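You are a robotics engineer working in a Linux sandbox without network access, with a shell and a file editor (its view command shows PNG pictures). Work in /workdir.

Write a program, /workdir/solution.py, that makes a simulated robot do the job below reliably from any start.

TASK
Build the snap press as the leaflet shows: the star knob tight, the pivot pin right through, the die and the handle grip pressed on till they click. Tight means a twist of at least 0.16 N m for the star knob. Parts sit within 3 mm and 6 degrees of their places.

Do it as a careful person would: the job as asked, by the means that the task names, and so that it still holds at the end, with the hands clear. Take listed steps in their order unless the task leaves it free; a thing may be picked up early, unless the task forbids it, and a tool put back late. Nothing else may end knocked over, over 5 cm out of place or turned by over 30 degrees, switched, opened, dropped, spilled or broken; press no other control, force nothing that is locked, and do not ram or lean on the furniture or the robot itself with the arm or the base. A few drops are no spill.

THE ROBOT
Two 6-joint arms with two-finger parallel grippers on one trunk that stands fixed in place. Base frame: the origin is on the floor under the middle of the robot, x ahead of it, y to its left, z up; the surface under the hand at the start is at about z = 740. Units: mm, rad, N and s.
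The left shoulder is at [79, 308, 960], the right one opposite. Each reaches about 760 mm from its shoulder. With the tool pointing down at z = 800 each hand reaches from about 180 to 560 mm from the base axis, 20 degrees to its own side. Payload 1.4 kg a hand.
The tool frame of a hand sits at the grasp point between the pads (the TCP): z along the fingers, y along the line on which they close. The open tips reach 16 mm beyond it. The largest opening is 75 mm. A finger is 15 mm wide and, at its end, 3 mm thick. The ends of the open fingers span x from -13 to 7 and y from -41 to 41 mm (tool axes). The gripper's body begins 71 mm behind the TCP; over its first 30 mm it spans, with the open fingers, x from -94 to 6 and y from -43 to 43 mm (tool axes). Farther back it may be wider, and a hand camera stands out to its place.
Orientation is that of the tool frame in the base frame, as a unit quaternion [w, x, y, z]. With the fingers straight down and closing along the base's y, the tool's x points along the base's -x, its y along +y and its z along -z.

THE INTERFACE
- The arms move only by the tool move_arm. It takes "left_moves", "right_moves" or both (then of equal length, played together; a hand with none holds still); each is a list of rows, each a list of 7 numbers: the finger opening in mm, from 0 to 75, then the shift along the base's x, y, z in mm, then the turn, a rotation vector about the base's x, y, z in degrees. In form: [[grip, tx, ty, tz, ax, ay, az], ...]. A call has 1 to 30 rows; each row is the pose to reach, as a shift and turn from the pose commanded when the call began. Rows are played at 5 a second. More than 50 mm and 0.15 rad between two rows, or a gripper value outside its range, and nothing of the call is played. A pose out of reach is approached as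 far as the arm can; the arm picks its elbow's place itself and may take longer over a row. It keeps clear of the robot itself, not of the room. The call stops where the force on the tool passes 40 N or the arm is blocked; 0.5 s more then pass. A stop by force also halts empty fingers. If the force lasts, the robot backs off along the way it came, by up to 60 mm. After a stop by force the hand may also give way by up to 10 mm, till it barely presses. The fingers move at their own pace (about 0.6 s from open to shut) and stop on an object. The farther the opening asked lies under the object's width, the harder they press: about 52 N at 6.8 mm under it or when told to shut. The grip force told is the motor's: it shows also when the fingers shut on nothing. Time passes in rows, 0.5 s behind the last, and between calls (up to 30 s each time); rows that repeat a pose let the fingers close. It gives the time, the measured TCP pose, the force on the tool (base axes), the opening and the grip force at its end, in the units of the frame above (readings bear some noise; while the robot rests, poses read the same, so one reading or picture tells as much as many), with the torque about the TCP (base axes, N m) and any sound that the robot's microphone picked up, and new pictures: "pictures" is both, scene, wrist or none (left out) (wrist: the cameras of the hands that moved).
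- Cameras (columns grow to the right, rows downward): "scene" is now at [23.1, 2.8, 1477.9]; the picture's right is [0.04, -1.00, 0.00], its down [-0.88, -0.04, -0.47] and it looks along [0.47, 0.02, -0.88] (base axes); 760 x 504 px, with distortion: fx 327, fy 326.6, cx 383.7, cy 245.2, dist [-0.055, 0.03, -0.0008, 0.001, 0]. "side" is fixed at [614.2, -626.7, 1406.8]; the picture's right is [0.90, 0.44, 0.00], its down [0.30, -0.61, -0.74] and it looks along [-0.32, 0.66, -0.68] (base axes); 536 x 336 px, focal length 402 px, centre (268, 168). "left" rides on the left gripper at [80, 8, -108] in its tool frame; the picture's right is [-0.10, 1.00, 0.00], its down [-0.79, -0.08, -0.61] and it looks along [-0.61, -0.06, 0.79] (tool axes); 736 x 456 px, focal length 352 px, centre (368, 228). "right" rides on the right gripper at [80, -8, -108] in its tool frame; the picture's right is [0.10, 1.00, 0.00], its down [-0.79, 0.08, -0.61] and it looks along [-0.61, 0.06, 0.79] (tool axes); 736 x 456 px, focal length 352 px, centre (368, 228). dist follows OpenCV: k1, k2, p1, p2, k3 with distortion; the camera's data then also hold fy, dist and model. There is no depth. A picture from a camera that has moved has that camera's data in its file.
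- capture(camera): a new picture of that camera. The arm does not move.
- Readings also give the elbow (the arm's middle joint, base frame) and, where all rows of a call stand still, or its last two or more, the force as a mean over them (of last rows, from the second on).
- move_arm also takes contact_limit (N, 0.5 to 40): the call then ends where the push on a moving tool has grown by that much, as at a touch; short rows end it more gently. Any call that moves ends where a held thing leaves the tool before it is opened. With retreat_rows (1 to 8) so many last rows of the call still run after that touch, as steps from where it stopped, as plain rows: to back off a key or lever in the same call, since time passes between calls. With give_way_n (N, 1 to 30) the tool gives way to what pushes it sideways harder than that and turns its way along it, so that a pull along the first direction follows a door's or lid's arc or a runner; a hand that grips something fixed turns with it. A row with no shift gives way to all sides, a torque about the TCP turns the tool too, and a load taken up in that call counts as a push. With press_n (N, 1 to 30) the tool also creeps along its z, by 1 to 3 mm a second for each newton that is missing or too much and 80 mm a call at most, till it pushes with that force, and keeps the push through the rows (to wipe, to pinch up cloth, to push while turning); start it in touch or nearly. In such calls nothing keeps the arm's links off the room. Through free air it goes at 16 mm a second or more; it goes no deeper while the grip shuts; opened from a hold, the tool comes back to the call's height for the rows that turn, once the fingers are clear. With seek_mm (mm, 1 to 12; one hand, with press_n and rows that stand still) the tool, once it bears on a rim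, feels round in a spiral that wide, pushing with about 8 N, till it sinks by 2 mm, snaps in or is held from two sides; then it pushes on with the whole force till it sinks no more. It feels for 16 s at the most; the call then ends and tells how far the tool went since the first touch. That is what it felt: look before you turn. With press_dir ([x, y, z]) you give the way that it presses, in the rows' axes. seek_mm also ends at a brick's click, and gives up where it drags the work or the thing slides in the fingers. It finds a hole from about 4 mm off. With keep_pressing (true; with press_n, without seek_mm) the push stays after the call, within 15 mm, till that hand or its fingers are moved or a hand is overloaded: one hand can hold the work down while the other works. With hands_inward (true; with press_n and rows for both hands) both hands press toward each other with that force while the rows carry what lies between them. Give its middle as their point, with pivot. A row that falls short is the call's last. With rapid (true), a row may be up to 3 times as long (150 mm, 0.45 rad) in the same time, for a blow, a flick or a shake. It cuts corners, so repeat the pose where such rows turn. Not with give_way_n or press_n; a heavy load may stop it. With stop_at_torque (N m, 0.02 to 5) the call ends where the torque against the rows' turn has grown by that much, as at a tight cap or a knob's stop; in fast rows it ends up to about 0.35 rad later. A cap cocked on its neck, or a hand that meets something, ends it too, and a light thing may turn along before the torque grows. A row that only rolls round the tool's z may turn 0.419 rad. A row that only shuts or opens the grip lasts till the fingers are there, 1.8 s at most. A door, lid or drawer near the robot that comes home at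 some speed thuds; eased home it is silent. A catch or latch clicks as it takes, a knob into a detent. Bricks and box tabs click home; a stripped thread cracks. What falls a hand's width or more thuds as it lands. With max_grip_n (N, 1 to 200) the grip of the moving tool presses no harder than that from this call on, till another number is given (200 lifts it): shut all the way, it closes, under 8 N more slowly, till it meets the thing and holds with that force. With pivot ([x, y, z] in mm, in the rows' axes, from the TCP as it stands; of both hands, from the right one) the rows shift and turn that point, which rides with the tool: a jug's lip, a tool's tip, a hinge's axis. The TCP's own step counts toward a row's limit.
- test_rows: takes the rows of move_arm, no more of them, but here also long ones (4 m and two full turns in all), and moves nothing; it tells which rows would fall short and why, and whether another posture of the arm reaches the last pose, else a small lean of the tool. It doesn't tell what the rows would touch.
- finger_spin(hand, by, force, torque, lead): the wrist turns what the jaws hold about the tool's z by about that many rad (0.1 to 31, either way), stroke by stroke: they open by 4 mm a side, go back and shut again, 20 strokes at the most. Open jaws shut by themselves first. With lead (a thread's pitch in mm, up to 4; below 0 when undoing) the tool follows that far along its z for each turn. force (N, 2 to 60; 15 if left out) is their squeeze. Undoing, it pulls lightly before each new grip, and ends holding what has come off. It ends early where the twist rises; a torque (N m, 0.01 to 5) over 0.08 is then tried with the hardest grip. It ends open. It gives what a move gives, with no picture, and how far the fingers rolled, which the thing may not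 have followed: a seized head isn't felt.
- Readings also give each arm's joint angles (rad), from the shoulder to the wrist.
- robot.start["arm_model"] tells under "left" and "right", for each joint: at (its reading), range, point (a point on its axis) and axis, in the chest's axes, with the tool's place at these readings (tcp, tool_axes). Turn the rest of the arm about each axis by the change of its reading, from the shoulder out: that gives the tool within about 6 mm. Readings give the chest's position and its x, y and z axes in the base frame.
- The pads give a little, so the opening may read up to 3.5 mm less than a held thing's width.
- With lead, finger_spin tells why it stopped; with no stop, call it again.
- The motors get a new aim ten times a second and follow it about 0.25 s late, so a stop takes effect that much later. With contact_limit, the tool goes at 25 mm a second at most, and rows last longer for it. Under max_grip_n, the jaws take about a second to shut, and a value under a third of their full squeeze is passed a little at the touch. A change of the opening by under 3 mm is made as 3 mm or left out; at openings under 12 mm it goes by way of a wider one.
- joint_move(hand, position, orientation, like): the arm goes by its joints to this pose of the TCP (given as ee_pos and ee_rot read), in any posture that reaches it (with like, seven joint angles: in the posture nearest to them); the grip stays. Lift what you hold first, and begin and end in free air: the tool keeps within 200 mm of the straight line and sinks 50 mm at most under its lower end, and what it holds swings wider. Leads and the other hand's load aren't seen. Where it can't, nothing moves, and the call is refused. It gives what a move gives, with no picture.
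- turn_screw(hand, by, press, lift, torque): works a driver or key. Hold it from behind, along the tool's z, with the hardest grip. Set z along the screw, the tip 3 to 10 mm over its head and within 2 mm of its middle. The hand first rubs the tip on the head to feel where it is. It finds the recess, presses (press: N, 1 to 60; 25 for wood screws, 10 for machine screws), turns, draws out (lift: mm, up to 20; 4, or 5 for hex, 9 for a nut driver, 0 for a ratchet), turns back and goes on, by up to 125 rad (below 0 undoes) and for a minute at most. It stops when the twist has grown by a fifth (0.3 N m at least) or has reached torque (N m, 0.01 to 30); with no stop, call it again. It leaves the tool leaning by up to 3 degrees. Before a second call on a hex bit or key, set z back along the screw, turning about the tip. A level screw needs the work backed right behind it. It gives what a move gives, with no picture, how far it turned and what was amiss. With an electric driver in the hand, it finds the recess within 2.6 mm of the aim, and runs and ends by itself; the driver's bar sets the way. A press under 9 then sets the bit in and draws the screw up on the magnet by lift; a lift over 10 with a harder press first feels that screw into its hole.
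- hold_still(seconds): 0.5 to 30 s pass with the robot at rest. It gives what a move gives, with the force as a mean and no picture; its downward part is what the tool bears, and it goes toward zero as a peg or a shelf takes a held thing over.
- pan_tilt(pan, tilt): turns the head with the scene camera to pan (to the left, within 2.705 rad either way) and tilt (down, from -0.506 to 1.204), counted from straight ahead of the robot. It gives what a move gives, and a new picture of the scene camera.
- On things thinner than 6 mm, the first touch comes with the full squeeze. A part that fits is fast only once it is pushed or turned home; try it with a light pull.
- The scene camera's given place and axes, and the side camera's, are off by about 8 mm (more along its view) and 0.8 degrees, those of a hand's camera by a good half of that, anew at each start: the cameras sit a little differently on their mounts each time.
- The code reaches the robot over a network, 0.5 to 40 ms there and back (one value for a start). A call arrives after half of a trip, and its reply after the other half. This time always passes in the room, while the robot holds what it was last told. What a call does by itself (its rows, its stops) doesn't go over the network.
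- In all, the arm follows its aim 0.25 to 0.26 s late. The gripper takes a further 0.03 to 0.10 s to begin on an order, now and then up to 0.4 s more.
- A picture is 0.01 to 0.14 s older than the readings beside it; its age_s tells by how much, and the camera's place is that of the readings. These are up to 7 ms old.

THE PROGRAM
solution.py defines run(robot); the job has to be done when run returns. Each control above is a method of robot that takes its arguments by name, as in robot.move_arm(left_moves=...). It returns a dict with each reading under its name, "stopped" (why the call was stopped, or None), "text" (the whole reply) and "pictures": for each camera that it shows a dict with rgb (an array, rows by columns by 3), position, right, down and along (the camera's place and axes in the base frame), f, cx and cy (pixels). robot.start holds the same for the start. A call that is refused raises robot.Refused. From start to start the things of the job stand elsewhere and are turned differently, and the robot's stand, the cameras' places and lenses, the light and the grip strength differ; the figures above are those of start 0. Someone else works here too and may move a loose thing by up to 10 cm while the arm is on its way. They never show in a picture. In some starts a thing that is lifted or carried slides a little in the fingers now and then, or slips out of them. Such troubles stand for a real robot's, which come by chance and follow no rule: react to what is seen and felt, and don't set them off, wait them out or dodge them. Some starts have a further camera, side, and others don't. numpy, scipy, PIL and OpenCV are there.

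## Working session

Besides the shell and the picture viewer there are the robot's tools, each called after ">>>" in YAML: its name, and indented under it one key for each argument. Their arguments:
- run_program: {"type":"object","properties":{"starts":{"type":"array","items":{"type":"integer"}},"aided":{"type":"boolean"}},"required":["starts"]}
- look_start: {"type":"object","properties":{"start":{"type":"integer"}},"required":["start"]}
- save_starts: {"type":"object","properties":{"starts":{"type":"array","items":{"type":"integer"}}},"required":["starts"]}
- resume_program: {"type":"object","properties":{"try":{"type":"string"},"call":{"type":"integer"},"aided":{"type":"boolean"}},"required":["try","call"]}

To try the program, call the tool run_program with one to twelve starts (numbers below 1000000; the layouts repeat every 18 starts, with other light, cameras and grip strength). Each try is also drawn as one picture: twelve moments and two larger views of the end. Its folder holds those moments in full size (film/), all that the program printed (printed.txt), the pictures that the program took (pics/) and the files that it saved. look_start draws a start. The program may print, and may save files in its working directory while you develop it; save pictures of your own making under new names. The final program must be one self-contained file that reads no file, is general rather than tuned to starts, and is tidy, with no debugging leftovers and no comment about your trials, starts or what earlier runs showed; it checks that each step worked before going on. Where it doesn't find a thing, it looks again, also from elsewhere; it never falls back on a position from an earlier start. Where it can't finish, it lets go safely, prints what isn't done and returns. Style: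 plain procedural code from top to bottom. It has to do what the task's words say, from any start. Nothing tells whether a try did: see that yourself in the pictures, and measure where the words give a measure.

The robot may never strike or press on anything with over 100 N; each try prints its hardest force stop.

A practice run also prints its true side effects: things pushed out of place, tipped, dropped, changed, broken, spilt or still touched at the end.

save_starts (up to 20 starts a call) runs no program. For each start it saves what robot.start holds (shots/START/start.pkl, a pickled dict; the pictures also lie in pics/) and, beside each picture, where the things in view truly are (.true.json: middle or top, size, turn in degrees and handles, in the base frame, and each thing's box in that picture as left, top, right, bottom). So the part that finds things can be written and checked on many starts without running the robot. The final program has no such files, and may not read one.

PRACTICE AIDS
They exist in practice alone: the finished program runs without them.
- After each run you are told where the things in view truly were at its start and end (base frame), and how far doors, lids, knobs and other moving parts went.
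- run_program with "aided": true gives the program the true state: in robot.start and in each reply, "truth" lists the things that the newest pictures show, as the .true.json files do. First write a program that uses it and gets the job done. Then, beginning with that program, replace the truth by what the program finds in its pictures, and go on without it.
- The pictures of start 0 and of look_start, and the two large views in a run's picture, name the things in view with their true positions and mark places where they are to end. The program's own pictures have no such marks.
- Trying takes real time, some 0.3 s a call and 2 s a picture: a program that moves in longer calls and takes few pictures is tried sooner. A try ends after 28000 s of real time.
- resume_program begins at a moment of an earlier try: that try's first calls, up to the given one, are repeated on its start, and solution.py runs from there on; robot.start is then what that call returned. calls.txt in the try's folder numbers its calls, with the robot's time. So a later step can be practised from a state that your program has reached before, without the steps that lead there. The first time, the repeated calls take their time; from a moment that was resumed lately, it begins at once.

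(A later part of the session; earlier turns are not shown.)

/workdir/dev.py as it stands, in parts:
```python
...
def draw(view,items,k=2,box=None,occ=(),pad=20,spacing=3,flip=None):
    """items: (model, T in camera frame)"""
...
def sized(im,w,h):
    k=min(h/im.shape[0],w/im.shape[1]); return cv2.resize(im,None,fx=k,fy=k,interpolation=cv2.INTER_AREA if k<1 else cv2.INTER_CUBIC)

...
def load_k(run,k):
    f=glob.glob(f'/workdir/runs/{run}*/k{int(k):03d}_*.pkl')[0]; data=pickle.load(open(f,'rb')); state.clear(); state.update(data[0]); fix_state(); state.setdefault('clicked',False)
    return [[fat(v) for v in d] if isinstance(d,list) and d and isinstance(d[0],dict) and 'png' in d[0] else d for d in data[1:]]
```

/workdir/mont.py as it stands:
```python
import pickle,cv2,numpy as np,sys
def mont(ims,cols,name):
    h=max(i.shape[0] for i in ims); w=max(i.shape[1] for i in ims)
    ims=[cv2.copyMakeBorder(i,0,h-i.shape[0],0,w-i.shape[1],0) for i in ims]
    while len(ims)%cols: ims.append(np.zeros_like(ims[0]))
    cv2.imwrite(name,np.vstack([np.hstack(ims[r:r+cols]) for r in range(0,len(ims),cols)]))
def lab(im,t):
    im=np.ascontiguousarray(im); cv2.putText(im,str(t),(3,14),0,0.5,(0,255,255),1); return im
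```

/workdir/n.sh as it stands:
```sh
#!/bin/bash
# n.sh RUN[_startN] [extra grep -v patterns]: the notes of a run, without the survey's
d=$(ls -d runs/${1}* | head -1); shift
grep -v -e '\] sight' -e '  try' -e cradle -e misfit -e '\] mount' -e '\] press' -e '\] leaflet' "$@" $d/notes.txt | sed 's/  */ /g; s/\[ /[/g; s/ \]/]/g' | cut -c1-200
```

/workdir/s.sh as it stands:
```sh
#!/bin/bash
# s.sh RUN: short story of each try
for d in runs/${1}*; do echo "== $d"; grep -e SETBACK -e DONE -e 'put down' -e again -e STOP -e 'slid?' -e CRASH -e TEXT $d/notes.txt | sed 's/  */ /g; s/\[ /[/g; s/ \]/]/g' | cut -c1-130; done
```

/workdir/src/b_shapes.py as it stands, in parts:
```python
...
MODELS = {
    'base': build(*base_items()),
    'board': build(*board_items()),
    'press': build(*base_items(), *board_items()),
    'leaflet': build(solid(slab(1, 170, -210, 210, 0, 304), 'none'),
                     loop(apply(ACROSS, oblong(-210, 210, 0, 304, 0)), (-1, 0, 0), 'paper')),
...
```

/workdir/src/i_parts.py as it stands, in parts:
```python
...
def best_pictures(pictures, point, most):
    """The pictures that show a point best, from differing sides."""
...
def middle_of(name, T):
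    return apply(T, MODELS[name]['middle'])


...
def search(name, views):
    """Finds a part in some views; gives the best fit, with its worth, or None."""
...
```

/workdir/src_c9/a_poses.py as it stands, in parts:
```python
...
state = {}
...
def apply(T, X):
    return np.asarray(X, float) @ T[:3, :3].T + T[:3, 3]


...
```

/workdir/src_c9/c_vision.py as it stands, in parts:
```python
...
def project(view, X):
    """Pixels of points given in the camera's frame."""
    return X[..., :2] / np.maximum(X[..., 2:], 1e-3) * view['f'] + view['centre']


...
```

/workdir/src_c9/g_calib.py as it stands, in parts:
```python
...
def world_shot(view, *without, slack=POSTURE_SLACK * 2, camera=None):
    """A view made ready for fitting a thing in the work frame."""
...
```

>>> run_program:
  starts: [117,118,103,105,106]

```text
start 117: the program ran to its end; ended at 1259 s after 876 calls; force stops 0; side effects: none; picture: runs/045_start117/film.png
truly, at the start (base frame, mm): press head middle [400.0, -318.0, 787.0], turned 11.0 degrees; return spring middle [315.0, 298.0, 750.0], turned 102.0 degrees; press ram middle [623.0, -15.0, 794.0], turned -128.0 degrees; press lever middle [480.0, -187.0, 769.0], turned 76.0 degrees; pivot pin middle [400.0, -230.0, 767.0], turned -90.0 degrees; lower die middle [358.0, 378.0, 761.0], turned -152.0 degrees; star knob middle [376.0, -136.0, 760.0], turned -66.0 degrees; handle grip middle [485.0, 270.0, 766.0], turned 177.0 degrees; coiled strap middle [411.0, 631.0, 749.0], turned 90.0 degrees; folded orange pouch middle [510.0, 615.0, 749.0], turned -96.0 degrees; snap press base middle [535.0, 52.0, 814.0], turned -90.0 degrees; snap press work board middle [485.0, 50.0, 759.0], turned -90.0 degrees
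truly, at the end (base frame, mm): press head middle [537.0, 39.0, 877.0], turned -91.0 degrees; return spring middle [538.0, 89.0, 874.0], turned 108.0 degrees; press ram middle [538.0, 90.0, 849.0], turned -115.0 degrees; press lever middle [537.0, 104.0, 906.0], turned 92.0 degrees; pivot pin middle [533.0, 52.0, 907.0], turned -87.0 degrees; lower die middle [536.0, 90.0, 779.0], turned 138.0 degrees; star knob middle [535.0, -10.0, 876.0], turned 11.0 degrees; handle grip middle [537.0, 176.0, 904.0], turned 180.0 degrees; coiled strap middle [411.0, 631.0, 749.0], turned 90.0 degrees; folded orange pouch middle [510.0, 615.0, 749.0], turned -96.0 degrees
truly, parts that move: pink mailer right inner wall turns from 90 (shut) to 0 (open) degrees: 0 at the start, 0 to 0 on the way, 0 at the end; pink mailer right wall top turns from 90 (shut) to 0 (open) degrees: 0 at the start, 0 to 0 on the way, 0 at the end
Setback: no free way for the right arm
The press is built.

start 118: the program ran to its end; ended at 1068 s after 734 calls; force stops 0; side effects: none; picture: runs/045_start118/film.png
truly, at the start (base frame, mm): press head middle [554.0, -107.0, 792.0], turned -108.0 degrees; return spring middle [280.0, 238.0, 750.0], turned -90.0 degrees; press ram middle [332.0, 213.0, 794.0], turned 153.0 degrees; press lever middle [430.0, -87.0, 769.0], turned 74.0 degrees; pivot pin middle [350.0, -130.0, 767.0], turned -90.0 degrees; lower die middle [361.0, 457.0, 761.0], turned 100.0 degrees; star knob middle [324.0, -78.0, 760.0], turned -86.0 degrees; handle grip middle [435.0, 370.0, 766.0], turned 177.0 degrees; snap press work board middle [435.0, 150.0, 759.0], turned -90.0 degrees; snap press base middle [485.0, 152.0, 814.0], turned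 -90.0 degrees
truly, at the end (base frame, mm): press head middle [554.0, -108.0, 792.0], turned -108.0 degrees; return spring middle [280.0, 238.0, 750.0], turned -90.0 degrees; press ram middle [332.0, 213.0, 794.0], turned 152.0 degrees; press lever middle [430.0, -87.0, 769.0], turned 74.0 degrees; pivot pin middle [350.0, -130.0, 767.0], turned -90.0 degrees; lower die middle [351.0, 421.0, 773.0], turned 32.0 degrees; star knob middle [324.0, -78.0, 760.0], turned -86.0 degrees; handle grip middle [435.0, 370.0, 766.0], turned 177.0 degrees; coiled strap middle [361.0, 731.0, 749.0], turned 90.0 degrees; folded orange pouch middle [460.0, 715.0, 749.0], turned -96.0 degrees
truly, parts that move: pink mailer right inner wall turns from 90 (shut) to 0 (open) degrees: 0 at the start, 0 to 0 on the way, 0 at the end; pink mailer right wall top turns from 90 (shut) to 0 (open) degrees: 0 at the start, 0 to 0 on the way, 0 at the end; pink mailer right front ear turns from 90 (shut) to 0 (open) degrees: -0 at the start, -0 to -0 on the way, -0 at the end; pink mailer right outer wall turns from 90 (shut) to 0 (open) degrees: -0 at the start, -0 to -0 on the way, -0 at the end; pink mailer right back ear turns from 90 (shut) to 0 (open) degrees: 0 at the start, 0 to 0 on the way, 0 at the end
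Setback: the die is not where it was
Setback: the cameras do not show the die in the hand
Setback: the cameras do not show the die in the hand
Setback: the cameras do not show the die in the hand
Setback: the die is not where it was
Setback: the die is not where it was
Setback: the die is not where it was
Setback: the die was not found
Setback: the die is not where it was
Not done: die, head, knob, spring, ram, lever, pin, grip

start 103: the program ran to its end; ended at 1922 s after 1462 calls; force stops 0; side effects: none; picture: runs/045_start103/film.png
truly, at the start (base frame, mm): press head middle [640.0, 26.0, 759.0], turned -91.0 degrees; return spring middle [286.0, 184.0, 755.0], turned 117.0 degrees; press ram middle [547.0, 196.0, 794.0], turned -94.0 degrees; press lever middle [430.0, -187.0, 769.0], turned 76.0 degrees; pivot pin middle [350.0, -230.0, 767.0], turned -90.0 degrees; lower die middle [308.0, 308.0, 761.0], turned -174.0 degrees; star knob middle [337.0, -110.0, 760.0], turned 71.0 degrees; handle grip middle [435.0, 270.0, 766.0], turned 177.0 degrees; snap press work board middle [435.0, 50.0, 759.0], turned -90.0 degrees; snap press base middle [485.0, 53.0, 814.0], turned -90.0 degrees
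truly, at the end (base frame, mm): press head middle [500.0, 47.0, 877.0], turned -88.0 degrees; return spring middle [499.0, 98.0, 873.0], turned -117.0 degrees; press ram middle [498.0, 98.0, 849.0], turned 178.0 degrees; press lever middle [496.0, 115.0, 906.0], turned 97.0 degrees; pivot pin middle [495.0, 61.0, 906.0], turned -87.0 degrees; lower die middle [496.0, 98.0, 779.0], turned -6.0 degrees; star knob middle [501.0, -2.0, 876.0], turned 103.0 degrees; handle grip middle [493.0, 187.0, 905.0], turned 2.0 degrees; coiled strap middle [360.0, 631.0, 749.0], turned 90.0 degrees; folded orange pouch middle [460.0, 615.0, 749.0], turned -96.0 degrees
truly, parts that move: pink mailer right inner wall turns from 90 (shut) to 0 (open) degrees: 0 at the start, 0 to 0 on the way, 0 at the end; pink mailer right wall top turns from 90 (shut) to 0 (open) degrees: 0 at the start, 0 to 0 on the way, 0 at the end; pink mailer right outer wall turns from 90 (shut) to 0 (open) degrees: -0 at the start, -0 to -0 on the way, -0 at the end
Setback: the right camera finds no place to watch from
Setback: the head has slipped from the fingers
Setback: the spring has slipped from the fingers
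Setback: the grip has not stayed in its seat
Setback: the grip is not in its seat
The press is built.

start 105: the program ran to its end; ended at 1376 s after 948 calls; force stops 0; side effects: none; picture: runs/045_start105/film.png
truly, at the start (base frame, mm): press head middle [422.0, -14.0, 792.0], turned -66.0 degrees; return spring middle [761.0, 323.0, 750.0], turned -3.0 degrees; press ram middle [370.0, 193.0, 785.0], turned -31.0 degrees; press lever middle [530.0, -187.0, 769.0], turned 82.0 degrees; pivot pin middle [450.0, -230.0, 767.0], turned -90.0 degrees; lower die middle [370.0, 347.0, 752.0], turned 62.0 degrees; star knob middle [473.0, -179.0, 760.0], turned -134.0 degrees; handle grip middle [535.0, 270.0, 766.0], turned 177.0 degrees; coiled strap middle [460.0, 631.0, 749.0], turned 90.0 degrees; snap press work board middle [535.0, 50.0, 759.0], turned -90.0 degrees; snap press base middle [585.0, 53.0, 814.0], turned -90.0 degrees; folded orange pouch middle [560.0, 615.0, 749.0], turned -96.0 degrees
truly, at the end (base frame, mm): press head middle [586.0, 39.0, 877.0], turned -91.0 degrees; return spring middle [587.0, 89.0, 874.0], turned -44.0 degrees; press ram middle [587.0, 90.0, 849.0], turned -137.0 degrees; press lever middle [585.0, 104.0, 906.0], turned 96.0 degrees; pivot pin middle [582.0, 52.0, 907.0], turned -87.0 degrees; lower die middle [585.0, 90.0, 779.0], turned -14.0 degrees; star knob middle [585.0, -10.0, 876.0], turned -172.0 degrees; handle grip middle [585.0, 176.0, 905.0], turned -180.0 degrees; coiled strap middle [460.0, 631.0, 749.0], turned 90.0 degrees
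truly, parts that move: pink mailer right inner wall turns from 90 (shut) to 0 (open) degrees: 0 at the start, 0 to 0 on the way, 0 at the end; pink mailer right wall top turns from 90 (shut) to 0 (open) degrees: 0 at the start, 0 to 0 on the way, 0 at the end; pink mailer right front ear turns from 90 (shut) to 0 (open) degrees: -0 at the start, -0 to -0 on the way, -0 at the end; pink mailer right outer wall turns from 90 (shut) to 0 (open) degrees: -0 at the start, -0 to -0 on the way, -0 at the end; pink mailer right back ear turns from 90 (shut) to 0 (open) degrees: 0 at the start, 0 to 0 on the way, 0 at the end
Setback: row 1 steps farther than a row can; nothing moved
Setback: no free way for the right arm
The press is built.

start 106: the program ran to its end; ended at 1463 s after 1030 calls; force stops 0; side effects: none; picture: runs/045_start106/film.png
truly, at the start (base frame, mm): press head middle [549.0, -161.0, 792.0], turned -56.0 degrees; return spring middle [361.0, -27.0, 759.0], turned -147.0 degrees; press ram middle [325.0, 419.0, 751.0], turned 45.0 degrees; press lever middle [430.0, -187.0, 769.0], turned 73.0 degrees; pivot pin middle [350.0, -230.0, 767.0], turned -90.0 degrees; lower die middle [380.0, 285.0, 760.0], turned -155.0 degrees; star knob middle [363.0, -178.0, 760.0], turned 97.0 degrees; handle grip middle [435.0, 270.0, 766.0], turned 177.0 degrees; snap press work board middle [435.0, 50.0, 759.0], turned -90.0 degrees; snap press base middle [485.0, 52.0, 814.0], turned -90.0 degrees
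truly, at the end (base frame, mm): press head middle [486.0, 39.0, 877.0], turned -91.0 degrees; return spring middle [488.0, 90.0, 873.0], turned 83.0 degrees; press ram middle [487.0, 90.0, 849.0], turned -145.0 degrees; press lever middle [487.0, 106.0, 906.0], turned 89.0 degrees; pivot pin middle [483.0, 53.0, 906.0], turned -91.0 degrees; lower die middle [486.0, 90.0, 779.0], turned 158.0 degrees; star knob middle [485.0, -10.0, 876.0], turned 100.0 degrees; handle grip middle [487.0, 178.0, 905.0], turned 180.0 degrees; coiled strap middle [361.0, 631.0, 749.0], turned 90.0 degrees; folded orange pouch middle [460.0, 615.0, 749.0], turned -96.0 degrees
truly, parts that move: pink mailer right inner wall turns from 90 (shut) to 0 (open) degrees: 0 at the start, 0 to 0 on the way, 0 at the end; pink mailer right wall top turns from 90 (shut) to 0 (open) degrees: 0 at the start, 0 to 0 on the way, 0 at the end; pink mailer right front ear turns from 90 (shut) to 0 (open) degrees: -0 at the start, -0 to -0 on the way, -0 at the end; pink mailer right outer wall turns from 90 (shut) to 0 (open) degrees: -0 at the start, -0 to -0 on the way, -0 at the end
Setback: no free way for the left arm
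The press is built.
```

```bash
cd /workdir; ./s.sh 045; ./n.sh 045_start118 -e feed -e anchor | head -70 | cut -c1-190
```

```text
== runs/045_start103
[60 63] SETBACK the right camera finds no place to watch from k016@104
[107 69] TEXT ['heard: snap'] {}
[114 71] DONE die k029@178 [0.2 0.7 0.1 2.9 -0.7 -0.] True
[128 73] put down head [-172.02 -35.93 19.] 1.0 0
[168 75] TEXT ['stopped in row 4 (left hand): the held thing left the tool; the commanded pose is now the measured one'] {}
[168 75] STOP left stopped in row 4 (left hand): the held thing left the tool; the commanded pose is now the measured one [] [-0.8
[168 75] SETBACK the head has slipped from the fingers k035@238
[183 79] again head k037@264 0.72 [-107.84 7.49 18.37]
[196 82] slid? 0.39 0.51 [-0.6 0.1 -1.3 -1.2 -1.7 -0.3]
[203 84] slid? 0.39 0.53 [-6.2 -0.2 7.2 0.8 -2.6 0.3]
[205 88] slid? 0.41 0.52 [-0.2 -0. -0.6 -0.5 -3. -0.5]
[209 89] slid? 0.4 0.52 [-0.1 0. -0. -0.3 -0.5 -0.1]
[209 91] slid? 0.39 0.52 [-6.1 -0.1 7.4 0.7 -2.1 0.3]
[239 97] slid? 0.39 0.49 [-6.8 0. 7.2 0.3 -5.1 -0.2]
[277 100] DONE head k060@386 [1.4 1.3 0.5 -0.2 -0.6 0.6] False
[398 116] TEXT ["right hand out of reach, approached as far as the arm can: row 19 (row 19: the arm can't take that pose from this
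[398 116] STOP right None ["right hand out of reach, approached as far as the arm can: row 19 (row 19: the arm can't take that pos
[496 118] TEXT ['stopped in row 25 (right hand): the held thing left the tool; the commanded pose is now the measured one'] {}
[496 118] STOP right stopped in row 25 (right hand): the held thing left the tool; the commanded pose is now the measured one [] [
[531 119] DONE knob k090@681 [-0. -0.4 0.7 -0.6 -0.8 0.] False
[542 124] TEXT ['stopped in row 5 (left hand): the held thing left the tool; the commanded pose is now the measured one'] {}
[542 124] STOP left stopped in row 5 (left hand): the held thing left the tool; the commanded pose is now the measured one [] [0.2
[542 124] SETBACK the spring has slipped from the fingers k092@693
[550 127] again spring k094@707 0.66 [-199.27 131.83 5.71]
[598 138] DONE spring k111@775 [0.9 0.5 -3. -0.7 -1.5 0.] False
[653 147] DONE ram k126@848 [0.9 0.4 0.4 0.2 -0.6 -0.] False
[710 156] DONE lever k147@931 [-2.3 0.5 -0.1 -0.6 -1.2 1.3] False
[776 165] DONE pin k163@1020 [0.1 0.9 1. 0.9 0.3 -0.] False
[843 175] TEXT ['heard: snap'] {}
[867 179] SETBACK the grip has not stayed in its seat k185@1141
[879 186] slid? 0.19 0.62 [-0.5 0.3 -4. 0.2 19.8 1.8]
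[882 187] TEXT ['heard: pop'] {}
[993 197] SETBACK the grip is not in its seat k209@1303
[1009 201] again grip k211@1330 0.81 [39.24 92.43 27.67]
[1068 215] TEXT ['heard: snap'] {}
[1079 216] DONE grip k230@1424 [1. -0.5 0. 0.3 -0.1 -0.] True
[1106 224] DONE pin k233@1460 [1.2 -1.3 0.7 -1.8 0.1 0.] True
== runs/045_start105
[90 50] TEXT ['heard: snap'] {}
[97 51] DONE die k017@147 [0.5 -0.1 -0.1 0.2 -1.7 -0.] True
[135 57] DONE head k032@203 [0.7 -0.3 0.2 -1.2 0.5 -0.1] False
[312 65] TEXT ['stopped in row 5 (right hand): the held thing left the tool; the commanded pose is now the measured one'] {}
[312 65] STOP right stopped in row 5 (right hand): the held thing left the tool; the commanded pose is now the measured one [] [-1
[314 65] SETBACK row 1 steps farther than a row can; nothing moved k047@402
[369 72] DONE knob k051@467 [-0.4 -0.9 1. -0.9 0.7 0.] False
[412 78] again spring k052@516 0.77 [142.47 299.55 0.99]
[455 83] DONE spring k065@575 [-0.8 -0.3 -2. -0.6 -0.2 0.] False
[514 91] DONE ram k082@654 [1.4 -0.3 0.3 -0.1 -0.2 0.] False
[575 98] DONE lever k101@739 [-0.2 -0.9 -0.3 -0.4 0.4 -0.8] False
[638 106] DONE pin k117@825 [0.4 -1.4 0.9 -0.9 0.4 0.] False
[638 112] SETBACK no free way for the right arm k118@825
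[713 116] TEXT ['heard: snap'] {}
[726 118] DONE grip k137@937 [0. -1.1 -1.4 -0.5 0.6 -0.] True
[731 120] DONE pin k139@946 [0. 0. 0.8 1.1 0.1 -0.] True
== runs/045_start106
[45 49] put down die [-108.35 158.68 11.06] 0.59 0
[84 51] again die k005@120 0.52 [-111.66 148.08 10.77]
[139 58] TEXT ['heard: snap'] {}
[146 60] DONE die k021@205 [-0.5 -0.4 -0.4 -0.6 0.6 -0.] True
[205 84] DONE head k044@290 [0.3 -0.6 0.3 -1.5 0.5 -0.] False
[216 89] slid? 0.28 0.4 [-3.1 -0.6 4.4 -0.1 2.1 0.3]
[217 89] slid? 0.29 0.5 [-0.1 0.9 -0. -0.3 -0.4 0.2]
[220 93] slid? 0.26 0.48 [0.1 0.3 -0.2 -0.2 -0.4 0.1]
[223 94] slid? 0.28 0.47 [-0.2 -0.1 0.2 -0.1 0. 0.1]
[538 101] DONE knob k060@646 [-0.3 0.1 0.4 -0.9 -0.4 0.] False
[587 109] DONE spring k073@711 [-0. 0.4 -0.6 0.3 -1.4 -0.] False
[600 112] slid? 0.38 0.43 [-11.4 -0.7 15.6 0.1 -14.3 -0.7]
[636 117] DONE ram k088@778 [-0.9 0.3 0.1 0.3 -0.4 -0.] False
[677 122] DONE lever k101@835 [1.1 0.6 -0.2 -1.2 -0.2 0.2] False
[743 133] DONE pin k115@922 [0.2 0. 0.5 0.2 -0.9 0.] False
[805 142] TEXT ['heard: snap'] {}
[816 144] DONE grip k134@1019 [1.7 3.4 -0.9 -2. 1.1 0.] True
[821 150] DONE pin k136@1028 [0.7 -0.2 0.7 -0.2 -1.9 0.] True
[821 153] SETBACK no free way for the left arm k137@1028
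== runs/045_start117
[91 48] TEXT ['heard: snap'] {}
[98 50] DONE die k015@146 [0.4 -0.3 0.2 -1.8 -1. -0.] True
[110 54] put down head [-103.58 -131.77 0.] 0.82 0
[153 57] slid? 0.23 0.63 [3.1 -0.1 2.9 0. 1.2 0.2]
[185 61] DONE head k033@255 [0.5 -0.4 0.2 -1.2 0.2 -0.3] False
[363 75] DONE knob k047@454 [-0.5 -0.9 0.8 -0.7 0.7 -0.] False
[410 81] DONE spring k062@519 [-0.8 -0.1 -2.8 0.7 -0.6 0.] False
[459 89] DONE ram k077@586 [0.3 -0.5 0.4 -0.5 -0.4 0.] False
[517 98] DONE lever k096@668 [0.2 -1.2 -0.7 -0.7 -0.7 0.2] False
[590 108] DONE pin k114@766 [0. 0.7 0.8 0.7 0.4 -0.] False
[590 114] SETBACK no free way for the right arm k115@766
[652 118] TEXT ['heard: snap'] {}
[666 120] DONE grip k134@866 [0.1 -0. -0.5 0.4 -0.5 -0.] True
[670 122] DONE pin k136@874 [-0.5 -0.4 1. -1.2 0.1 -0.] True
== runs/045_start118
[36 47] SETBACK the die is not where it was k003@64
[44 49] again die k005@78 0.54 [-82.45 279.63 9.4]
[181 75] SETBACK the cameras do not show the die in the hand k039@255
[183 76] put down die [-130. 270. 10.] 0.59 5
[223 78] again die k042@305 0.64 [-127.32 268.91 17.68]
[233 81] slid? 0.27 0.34 [-1.5 0.6 1.5 -0.1 -1.2 0.]
[252 89] slid? 0.21 0.33 [-1.3 0.2 -0.7 -0.1 4.5 -0.]
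[253 91] SETBACK the cameras do not show the die in the hand k054@347
[255 91] put down die [-130. 270. 17.] 1.0 12
[300 93] again die k057@402 0.7 [-129.51 271.98 17.79]
[308 96] slid? 0.25 0.38 [-7. 1.4 9. -0.3 2.7 0.]
[317 99] SETBACK the cameras do not show the die in the hand k065@427
[319 100] put down die [-130. 270. 5.] 0.03 0
[359 101] again die k068@477 0.61 [-130.07 270.55 18.13]
[363 104] SETBACK the die is not where it was k070@482
[371 105] again die k072@496 0.62 [-130.48 270.88 17.83]
[375 108] SETBACK the die is not where it was k074@501
[383 111] again die k076@515 0.45 [-134.38 271.53 23.63]
[392 114] again die k077@531 0.0 [-129.49 271.22 19.92]
[416 120] again die k078@575 0.38 [-129.44 271.15 19.54]
[420 123] SETBACK the die is not where it was k080@580
[428 126] again die k082@594 0.39 [-132.17 269.55 19.87]
[437 130] again die k083@610 0.29 [-130.04 271.8 26.98]
[461 136] again die k084@654 0.0 [-128.84 269.41 19.78]
[461 136] SETBACK the die was not found k085@654
[468 139] again die k087@667 0.29 [-130.55 270.14 18.34]
[477 143] again die k088@683 0.4 [-129.21 269.5 18.99]
[501 149] again die k089@727 0.61 [-130.51 270.87 17.85]
[505 151] SETBACK the die is not where it was k091@732
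[32 20] found head 0.65 [69.31 -257.76 43.71]
[32 21] found grip 0.98 [-50.04 219.66 17.32]
[32 21] found lever 0.76 [-54.28 -237.13 19.73]
[32 21] found pin 0.72 [-134.68 -279.82 17.3]
[32 25] found die 0.74 [-123.72 307.46 12.]
[32 33] found ram 0.7 [-153.23 63.3 44.65]
[32 37] found spring 0.67 [-204.51 88.53 0.97]
[32 44] found knob 0.67 [-160.77 -227.92 11.4]
[32 44] k001@59
[32 47] plan die left direct score 0.46 start 1.0 goal 0.88 sure 0.52 w 22.0 lean 6.98 best [1. 0.] [1. 1.]
[34 47] last look die k002@62 0.04 36 [1.6 -2.17 -0.]
[36 47] SETBACK the die is not where it was k003@64
[37 47] base k004@66 1.08 0.73 0.72 [0.9 0.4 -0. 0. -0. -0.1]
[44 49] again die k005@78 0.54 [-82.45 279.63 9.4]
[44 51] plan die left direct score 0.38 start 1.0 goal 1.0 sure 0.38 w 22.0 lean 20.1 best [1. 0.] [1. 1.]
[46 51] last look die k006@81 0.3 35 [0.57 0.04 -0.13]
[52 52] at grasp [-0.9 0. 0.2 0.1 -0.1 0.] [-1.09 -0.91 -0.4] 22.9
[53 52] hold die k007@89 w 22.9 score 0.59 44 [-0.5 0. -1.2 -0. 0.2 -0.] F [1.79 0.91 -1.6]
[54 52] hold die k008@91 w 22.9 score 0.41 44 [-0.5 0. -1.4 -0. 0.1 0.] F [0.6 0.7 -0.6]
[57 53] watch [-100.42 -142.33 37.08] own [-6.03 7.94 163.88] 514
[58 53] hold die k009@97 w 22.9 score 0.5 43 [0.1 0.1 -1.9 -0.1 0.4 0.] F [-1.6 -0.11 0.2]
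[58 54] slid2? 0.38 0.27 0.43 0.28 [-2.4 0. -0.4 -0. 12. 0.]
[58 54] measure die k010@98 0.38 [43, 39] [0.53 0.27] by [-0.5 0.2 1.7 -0.3 0.8 0.] seat [-0.7 -0.4 34.7 -0.7 -0. -0.] sd [0.68 0.38 0.33]
[60 54] hold die k011@101 w 22.9 score 0.47 43 [0.1 0.2 -2. -0.1 0.4 0.] F [-3.3 -0.72 0.]
[60 56] slid2? 0.39 0.25 0.44 0.29 [0.3 0. -2.2 0.1 1.5 0.1]
[60 56] measure die k012@102 0.39 [43, 38] [0.54 0.25] by [-0.3 0. 0.1 0. 0.2 -0.] seat [-0.3 -1. 33. -0.8 0.1 0.] sd [0.68 0.38 0.33]
[63 56] hold die k013@106 w 22.9 score 0.35 44 [-0.4 0. -1.5 -0. 0.3 0.] F [0.8 0.1 -0.6]
[63 57] slid2? 0.32 0.24 0.38 0.31 [0.4 0.1 -2.8 0.2 3.5 0.1]
[63 57] measure die k014@107 0.32 [43, 38] [0.42 0.24] by [0.1 0.1 -0.5 -0.1 -0.8 0.1] seat [0.1 0.1 20.6 1. -0.3 0.] sd [0.61 0.36 0.29]
[63 57] hold die k015@108 w 22.9 score 0.35 44 [-0.5 0.1 -1.5 -0.1 0.2 0.] F [0.8 0.1 -0.6]
[65 58] watch [123.22 -180.78 73.57] own [-99.23 -143.58 32.89] 510
[65 60] slid2? 0.29 0.11 0.29 0.12 [-1.2 0.1 -2.1 0.1 9.6 0.]
[65 60] measure die k016@113 0.29 [43, 38, 35] [0.44 0.31 0.11] by [-0.9 -0.1 1.4 0.3 2.3 -0.1] seat [-1.1 -0.8 20.8 -1.3 0.2 0.] sd [0.51 0.32 0.24]
[94 60] eased [-0.6 -3.2 12.8 0.3 1.1 -0.1] [-0.3 -1. -1.2]
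[94 60] hold die k017@143 w 22.9 score 0.41 44 [-0.5 -0. -1.3 0. 0.3 -0.] F [1. -0.29 -1.2]
[94 61] slid2? 0.28 0.13 0.35 0.18 [0.5 0.3 -3. -0.1 3.3 -0.]
[94 61] measure die k018@144 0.35 [44, 37] [0.53 0.18] by [-1. 0.5 1.2 0.2 3.2 -0.] seat [2.7 -1.6 14. -4.3 0.4 0.] sd [0.67 0.44 0.36]
[97 61] hold die k019@148 w 22.9 score 0.44 44 [-0.3 0.1 -0.6 -0. -0. 0.] F [3.29 1.82 -1.5]
[97 62] slid2? 0.29 0.16 0.32 0.12 [-1.3 0. 0.4 0.2 7.6 0.1]
[97 62] measure die k020@149 0.29 [44, 35] [0.41 0.16] by [1.2 0.6 -0.8 -0.1 -0.3 0.] seat [-1. 1.8 19.6 0.6 0. -0.] sd [0.76 0.4 0.4]
[100 62] hold die k021@153 w 22.9 score 0.45 44 [-0.3 0.1 -0. -0. -0.1 0.] F [-0.6 -0.7 -0.9]
[100 63] slid2? 0.32 0.2 0.3 0.13 [-0.8 0. 0.4 0.2 5.4 0.1]
[100 63] measure die k022@154 0.32 [44, 34] [0.44 0.2] by [-0.1 -0.4 0.8 0.1 -0.4 0.1] seat [0.5 -0.2 22.3 0.4 -0.1 0.] sd [0.71 0.4 0.37]
[100 63] hold die k023@155 w 22.9 score 0.44 44 [-0.4 0. 0.1 0. -0.2 -0.] F [-0.6 -0.7 -0.9]
[102 65] watch [-121.85 -121.91 82.45] own [122. -180.86 74.58] 536
[102 66] slid2? 0.26 0.14 0.28 0.17 [-1.2 -0.5 2.9 0.2 -11.3 0.1]
[102 66] measure die k024@160 0.26 [43, 33, 36] [0.44 0.14 0.16] by [-0.8 -0.1 -0.6 -0. 1.4 0.] seat [0.9 -1.2 21.9 -1. -0.1 0.] sd [0.51 0.32 0.31]
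[133 66] eased [-1.2 -3. 13.2 -0.1 0.7 -0.2] [0.2 0.7 -1.3]
[133 66] hold die k025@192 w 22.9 score 0.46 44 [-0.4 0.1 0.1 -0. -0.1 0.] F [-0.7 0.2 -1.3]
[133 67] slid2? 0.31 0.17 0.38 0.27 [-0.2 0.1 0.3 0.1 -7.3 0.1]
[133 67] measure die k026@193 0.38 [44, 34] [0.5 0.27] by [3.6 0.1 0.6 0.6 -8. -0.] seat [2.8 2.4 13.7 7.3 0.6 -0.] sd [0.52 0.4 0.45]
[139 67] hold die k027@200 w 22.9 score 0.45 44 [0.4 0. -0.4 0.1 0.7 0.1] F [-1.09 -1.21 -1.1]
[139 68] slid2? 0.37 0.25 0.37 0.31 [-1.3 -0.1 1.5 -0.1 8.1 -0.1]
[139 68] measure die k028@201 0.37 [43, 36] [0.49 0.25] by [-1.2 -0.1 -2.5 0.2 0.3 -0.1] seat [-1.4 -1.2 16.8 -0.4 0.2 0.] sd [0.54 0.38 0.38]
[141 68] hold die k029@204 w 22.9 score 0.47 44 [0.3 -0. -0.3 0.1 0.6 0.1] F [-0.3 0.2 0.6]
[141 69] slid2? 0.37 0.23 0.37 0.26 [-1.6 -0. 1.4 0. 12.1 -0.]
[141 69] measure die k030@205 0.37 [43, 37] [0.53 0.23] by [-0.3 -0.3 0.4 -0. -0.4 0.] seat [-0. -0.2 22.1 0.3 0.3 0.] sd [0.53 0.38 0.39]
[141 69] hold die k031@206 w 22.9 score 0.46 44 [0.3 -0. -0.3 0.1 0.6 0.1] F [-0.3 0.2 0.6]
[143 70] watch [135.33 -174.44 57.02] own [-119.75 -122.84 83.69] 567
[143 72] slid2? 0.28 0.05 0.29 0.12 [-0.2 -0.5 2.5 0. -3.8 -0.]
[143 72] measure die k032@211 0.28 [43, 38, 32] [0.5 0.26 0.05] by [0.1 0.6 -0.1 -0.2 1.8 0.] seat [-0.5 -0.5 22.4 -1.4 0.1 0.] sd [0.48 0.36 0.29]
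[174 72] eased [-0.4 -3. 12.3 0.2 0.8 -0.1] [1.01 -2.4 -2.2]
[174 72] hold die k033@243 w 22.9 score 0.39 44 [0.3 -0. -0.3 0.1 1. 0.] F [2.39 1.01 -2.2]
[174 73] slid2? 0.28 0.11 0.31 0.14 [0.4 0.1 -0.9 -0.1 5.4 -0.1]
[174 73] measure die k034@244 0.28 [44, 34] [0.44 0.11] by [1.3 0.8 2.3 -0. 0.7 0.2] seat [2.2 0.9 14.6 -1.5 0.2 0.] sd [0.65 0.4 0.37]
[176 73] hold die k035@247 w 22.9 score 0.38 44 [0.4 0. -0.4 0.1 0.7 0.1] F [-0.7 0.2 -0.6]
[176 74] slid2? 0.27 0.08 0.32 0.16 [0.7 0.1 -1.2 -0.1 5.6 -0.1]
[176 74] measure die k036@248 0.32 [44, 33] [0.48 0.16] by [-0.7 0.9 3.1 -0.5 5.7 0.1] seat [-0.7 0.1 23.3 -5.4 -0.5 0.] sd [0.69 0.46 0.4]
[180 74] hold die k037@253 w 22.9 score 0.41 44 [-0.4 -0.1 0.3 0. -0.2 -0.] F [0.6 0.5 -0.8]
[180 75] slid2? 0.31 0.12 0.31 0.14 [-0.9 -0. 0.9 0. 2.1 -0.]
```

```bash
cd /workdir; python3 vk.py 045_start118 6,7,10,16,32 die -p; cp v/a.png v/b.png; python3 vk.py 045_start118 6,7,10,16,32 die
```

```text
(no output)
```

View /workdir/v/a.png

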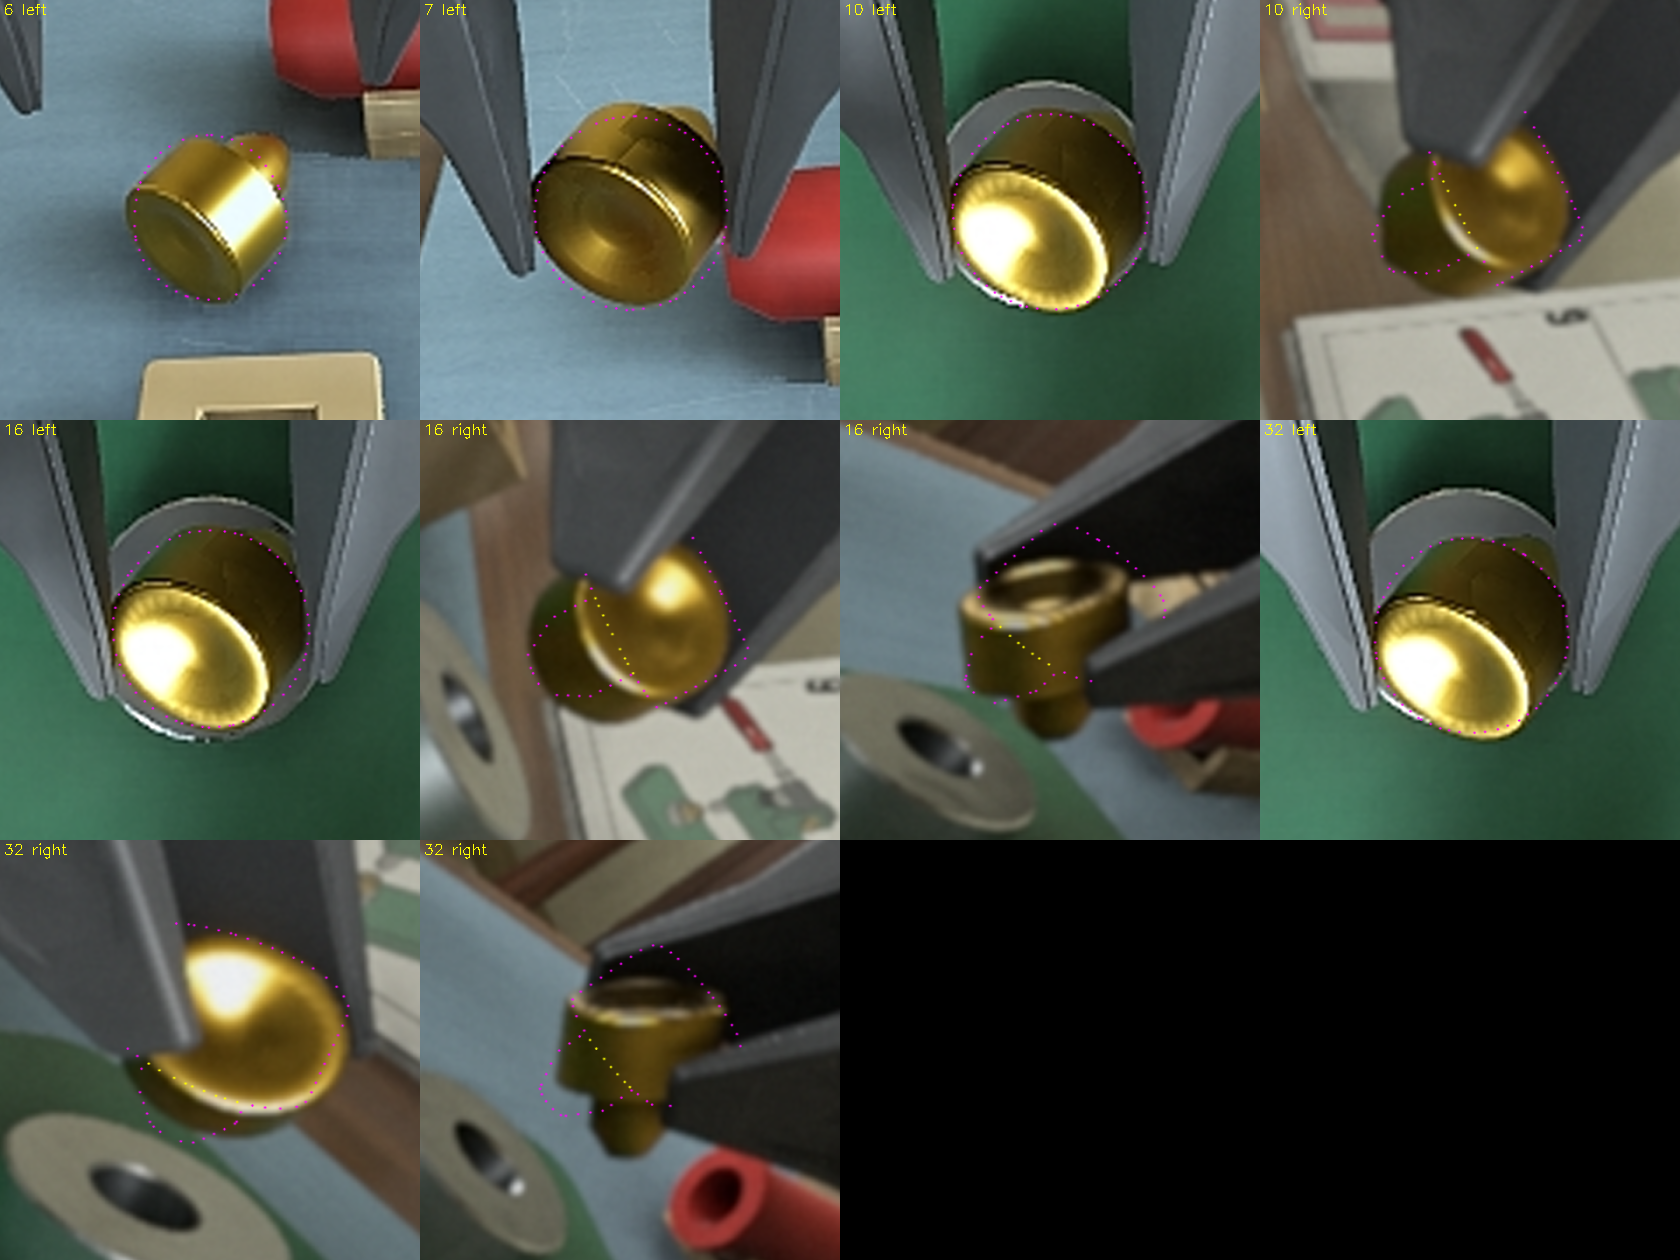

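```bash
cd /workdir; cat > t38.py <<'E'
from dev import *
import dev,sys
np.set_printoptions(precision=2,suppress=True,linewidth=200)
ims=[]
for run,k in [('045_start118',5),('042_start96',2),('045_start106',5),('045_start106',1),('042_start96',1)]:
    views=load_k(run,k)[0]; name='die'
    state['things'].pop(name,None)
    print(run,k)
    f=search(name,views); print('search',round(f['worth'],2),middle_of(name,f['T']),f['T'][:3,2])
    pics=best_pictures([world_shot(v,name) for v in views], middle_of(name,f['T']), 6)
    for p in pics+[None]*(6-len(pics)):
        if p is None: ims.append(np.zeros((250,250,3),np.uint8)); continue
        v=p['view']; c=project(v,apply(p['look'],middle_of(name,f['T']))); r=30
        ims.append(lab(sized(draw(v,[(MODELS[name],p['look']@f['T'])],k=5,box=(max(c[0]-r,0),max(c[1]-r,0),c[0]+r,c[1]+r),occ=p['others'],spacing=2),250,250),run[4:]+' %d'%k))
mont(ims,6,'v/a.png')
E
python3 t38.py | cut -c1-150
```

```text
045_start118 5
  cradle die 0.02
  try die [-83.21 280.22   9.49] 0.54 0.54 83 55.99
  try die [-82.94 280.04   9.44] 0.56 0.56 84 56.02
  try die [-84.88 282.51   9.41] 0.47 0.47 85 56.0
  try die [-84.17 278.7   12.86] 0.44 0.44 82 179.95
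  try die [-87.04 278.28  11.1 ] 0.34 0.34 89 0.08
  try die [-86.24 278.7   11.32] 0.47 0.4 85 129.64
search 0.54 [-82.45 279.63   9.4 ] [-0.81 -0.17  0.56]
042_start96 2
  cradle die 0.05
  try die [-97.04 343.4    1.81] 0.29 0.29 87 90.02
  try die [-95.29 341.5    1.83] 0.29 0.29 87 90.03
  try die [-88.97 345.1    0.28] 0.29 0.29 81 56.06
  try die [-95.47 341.6    1.71] 0.28 0.28 92 90.02
  try die [-90.95 346.22   0.53] 0.3 0.3 84 56.01
  try die [-91.13 346.01   3.09] 0.27 0.27 85 179.98
search 0.3 [-91.03 346.22   0.44] [-0.65 -0.52  0.56]
045_start106 5
  cradle die 0.01
  try die [-111.76  147.81   10.91] 0.51 0.51 91 90.09
  try die [-115.84  144.55   13.47] 0.4 0.34 88 126.37
  try die [-109.36  145.07    9.4 ] 0.33 0.33 87 56.03
  try die [-110.26  143.84    9.62] 0.35 0.35 87 55.98
  try die [-114.94  144.44   15.32] 0.43 0.36 85 148.89
  try die [-115.49  146.34   13.54] 0.42 0.35 87 128.96
search 0.52 [-111.66  148.08   10.77] [-0.11 -0.99 -0.08]
045_start106 1
  cradle die 0.02
  try die [-104.96  234.92   10.91] 0.52 0.52 124 90.05
  try die [-99.34 231.25   8.71] 0.45 0.38 112 56.66
  try die [-104.67  235.69    9.65] 0.38 0.38 121 56.06
  try die [-101.27  232.5     9.63] 0.33 0.33 120 56.0
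  try die [-102.06  231.85   12.51] 0.38 0.38 116 179.91
  try die [-104.98  234.91   10.73] 0.6 0.51 123 89.95
search 0.55 [-105.01  234.92   10.82] [ 0.42 -0.91 -0.  ]
042_start96 1
  cradle die 0.04
  try die [-95.51 343.18   4.89] 0.33 0.28 109 133.94
  try die [-90.51 341.72   2.12] 0.32 0.32 120 92.74
  try die [-91.34 346.38   0.52] 0.32 0.32 110 56.01
  try die [-95.32 346.99   0.54] 0.3 0.3 119 56.03
  try die [-95.06 344.4    5.69] 0.33 0.28 110 147.74
  try die [-92.6  345.33   3.23] 0.27 0.27 117 179.99
search 0.31 [-90.91 341.19   2.33] [-0.28  0.96 -0.05]
```

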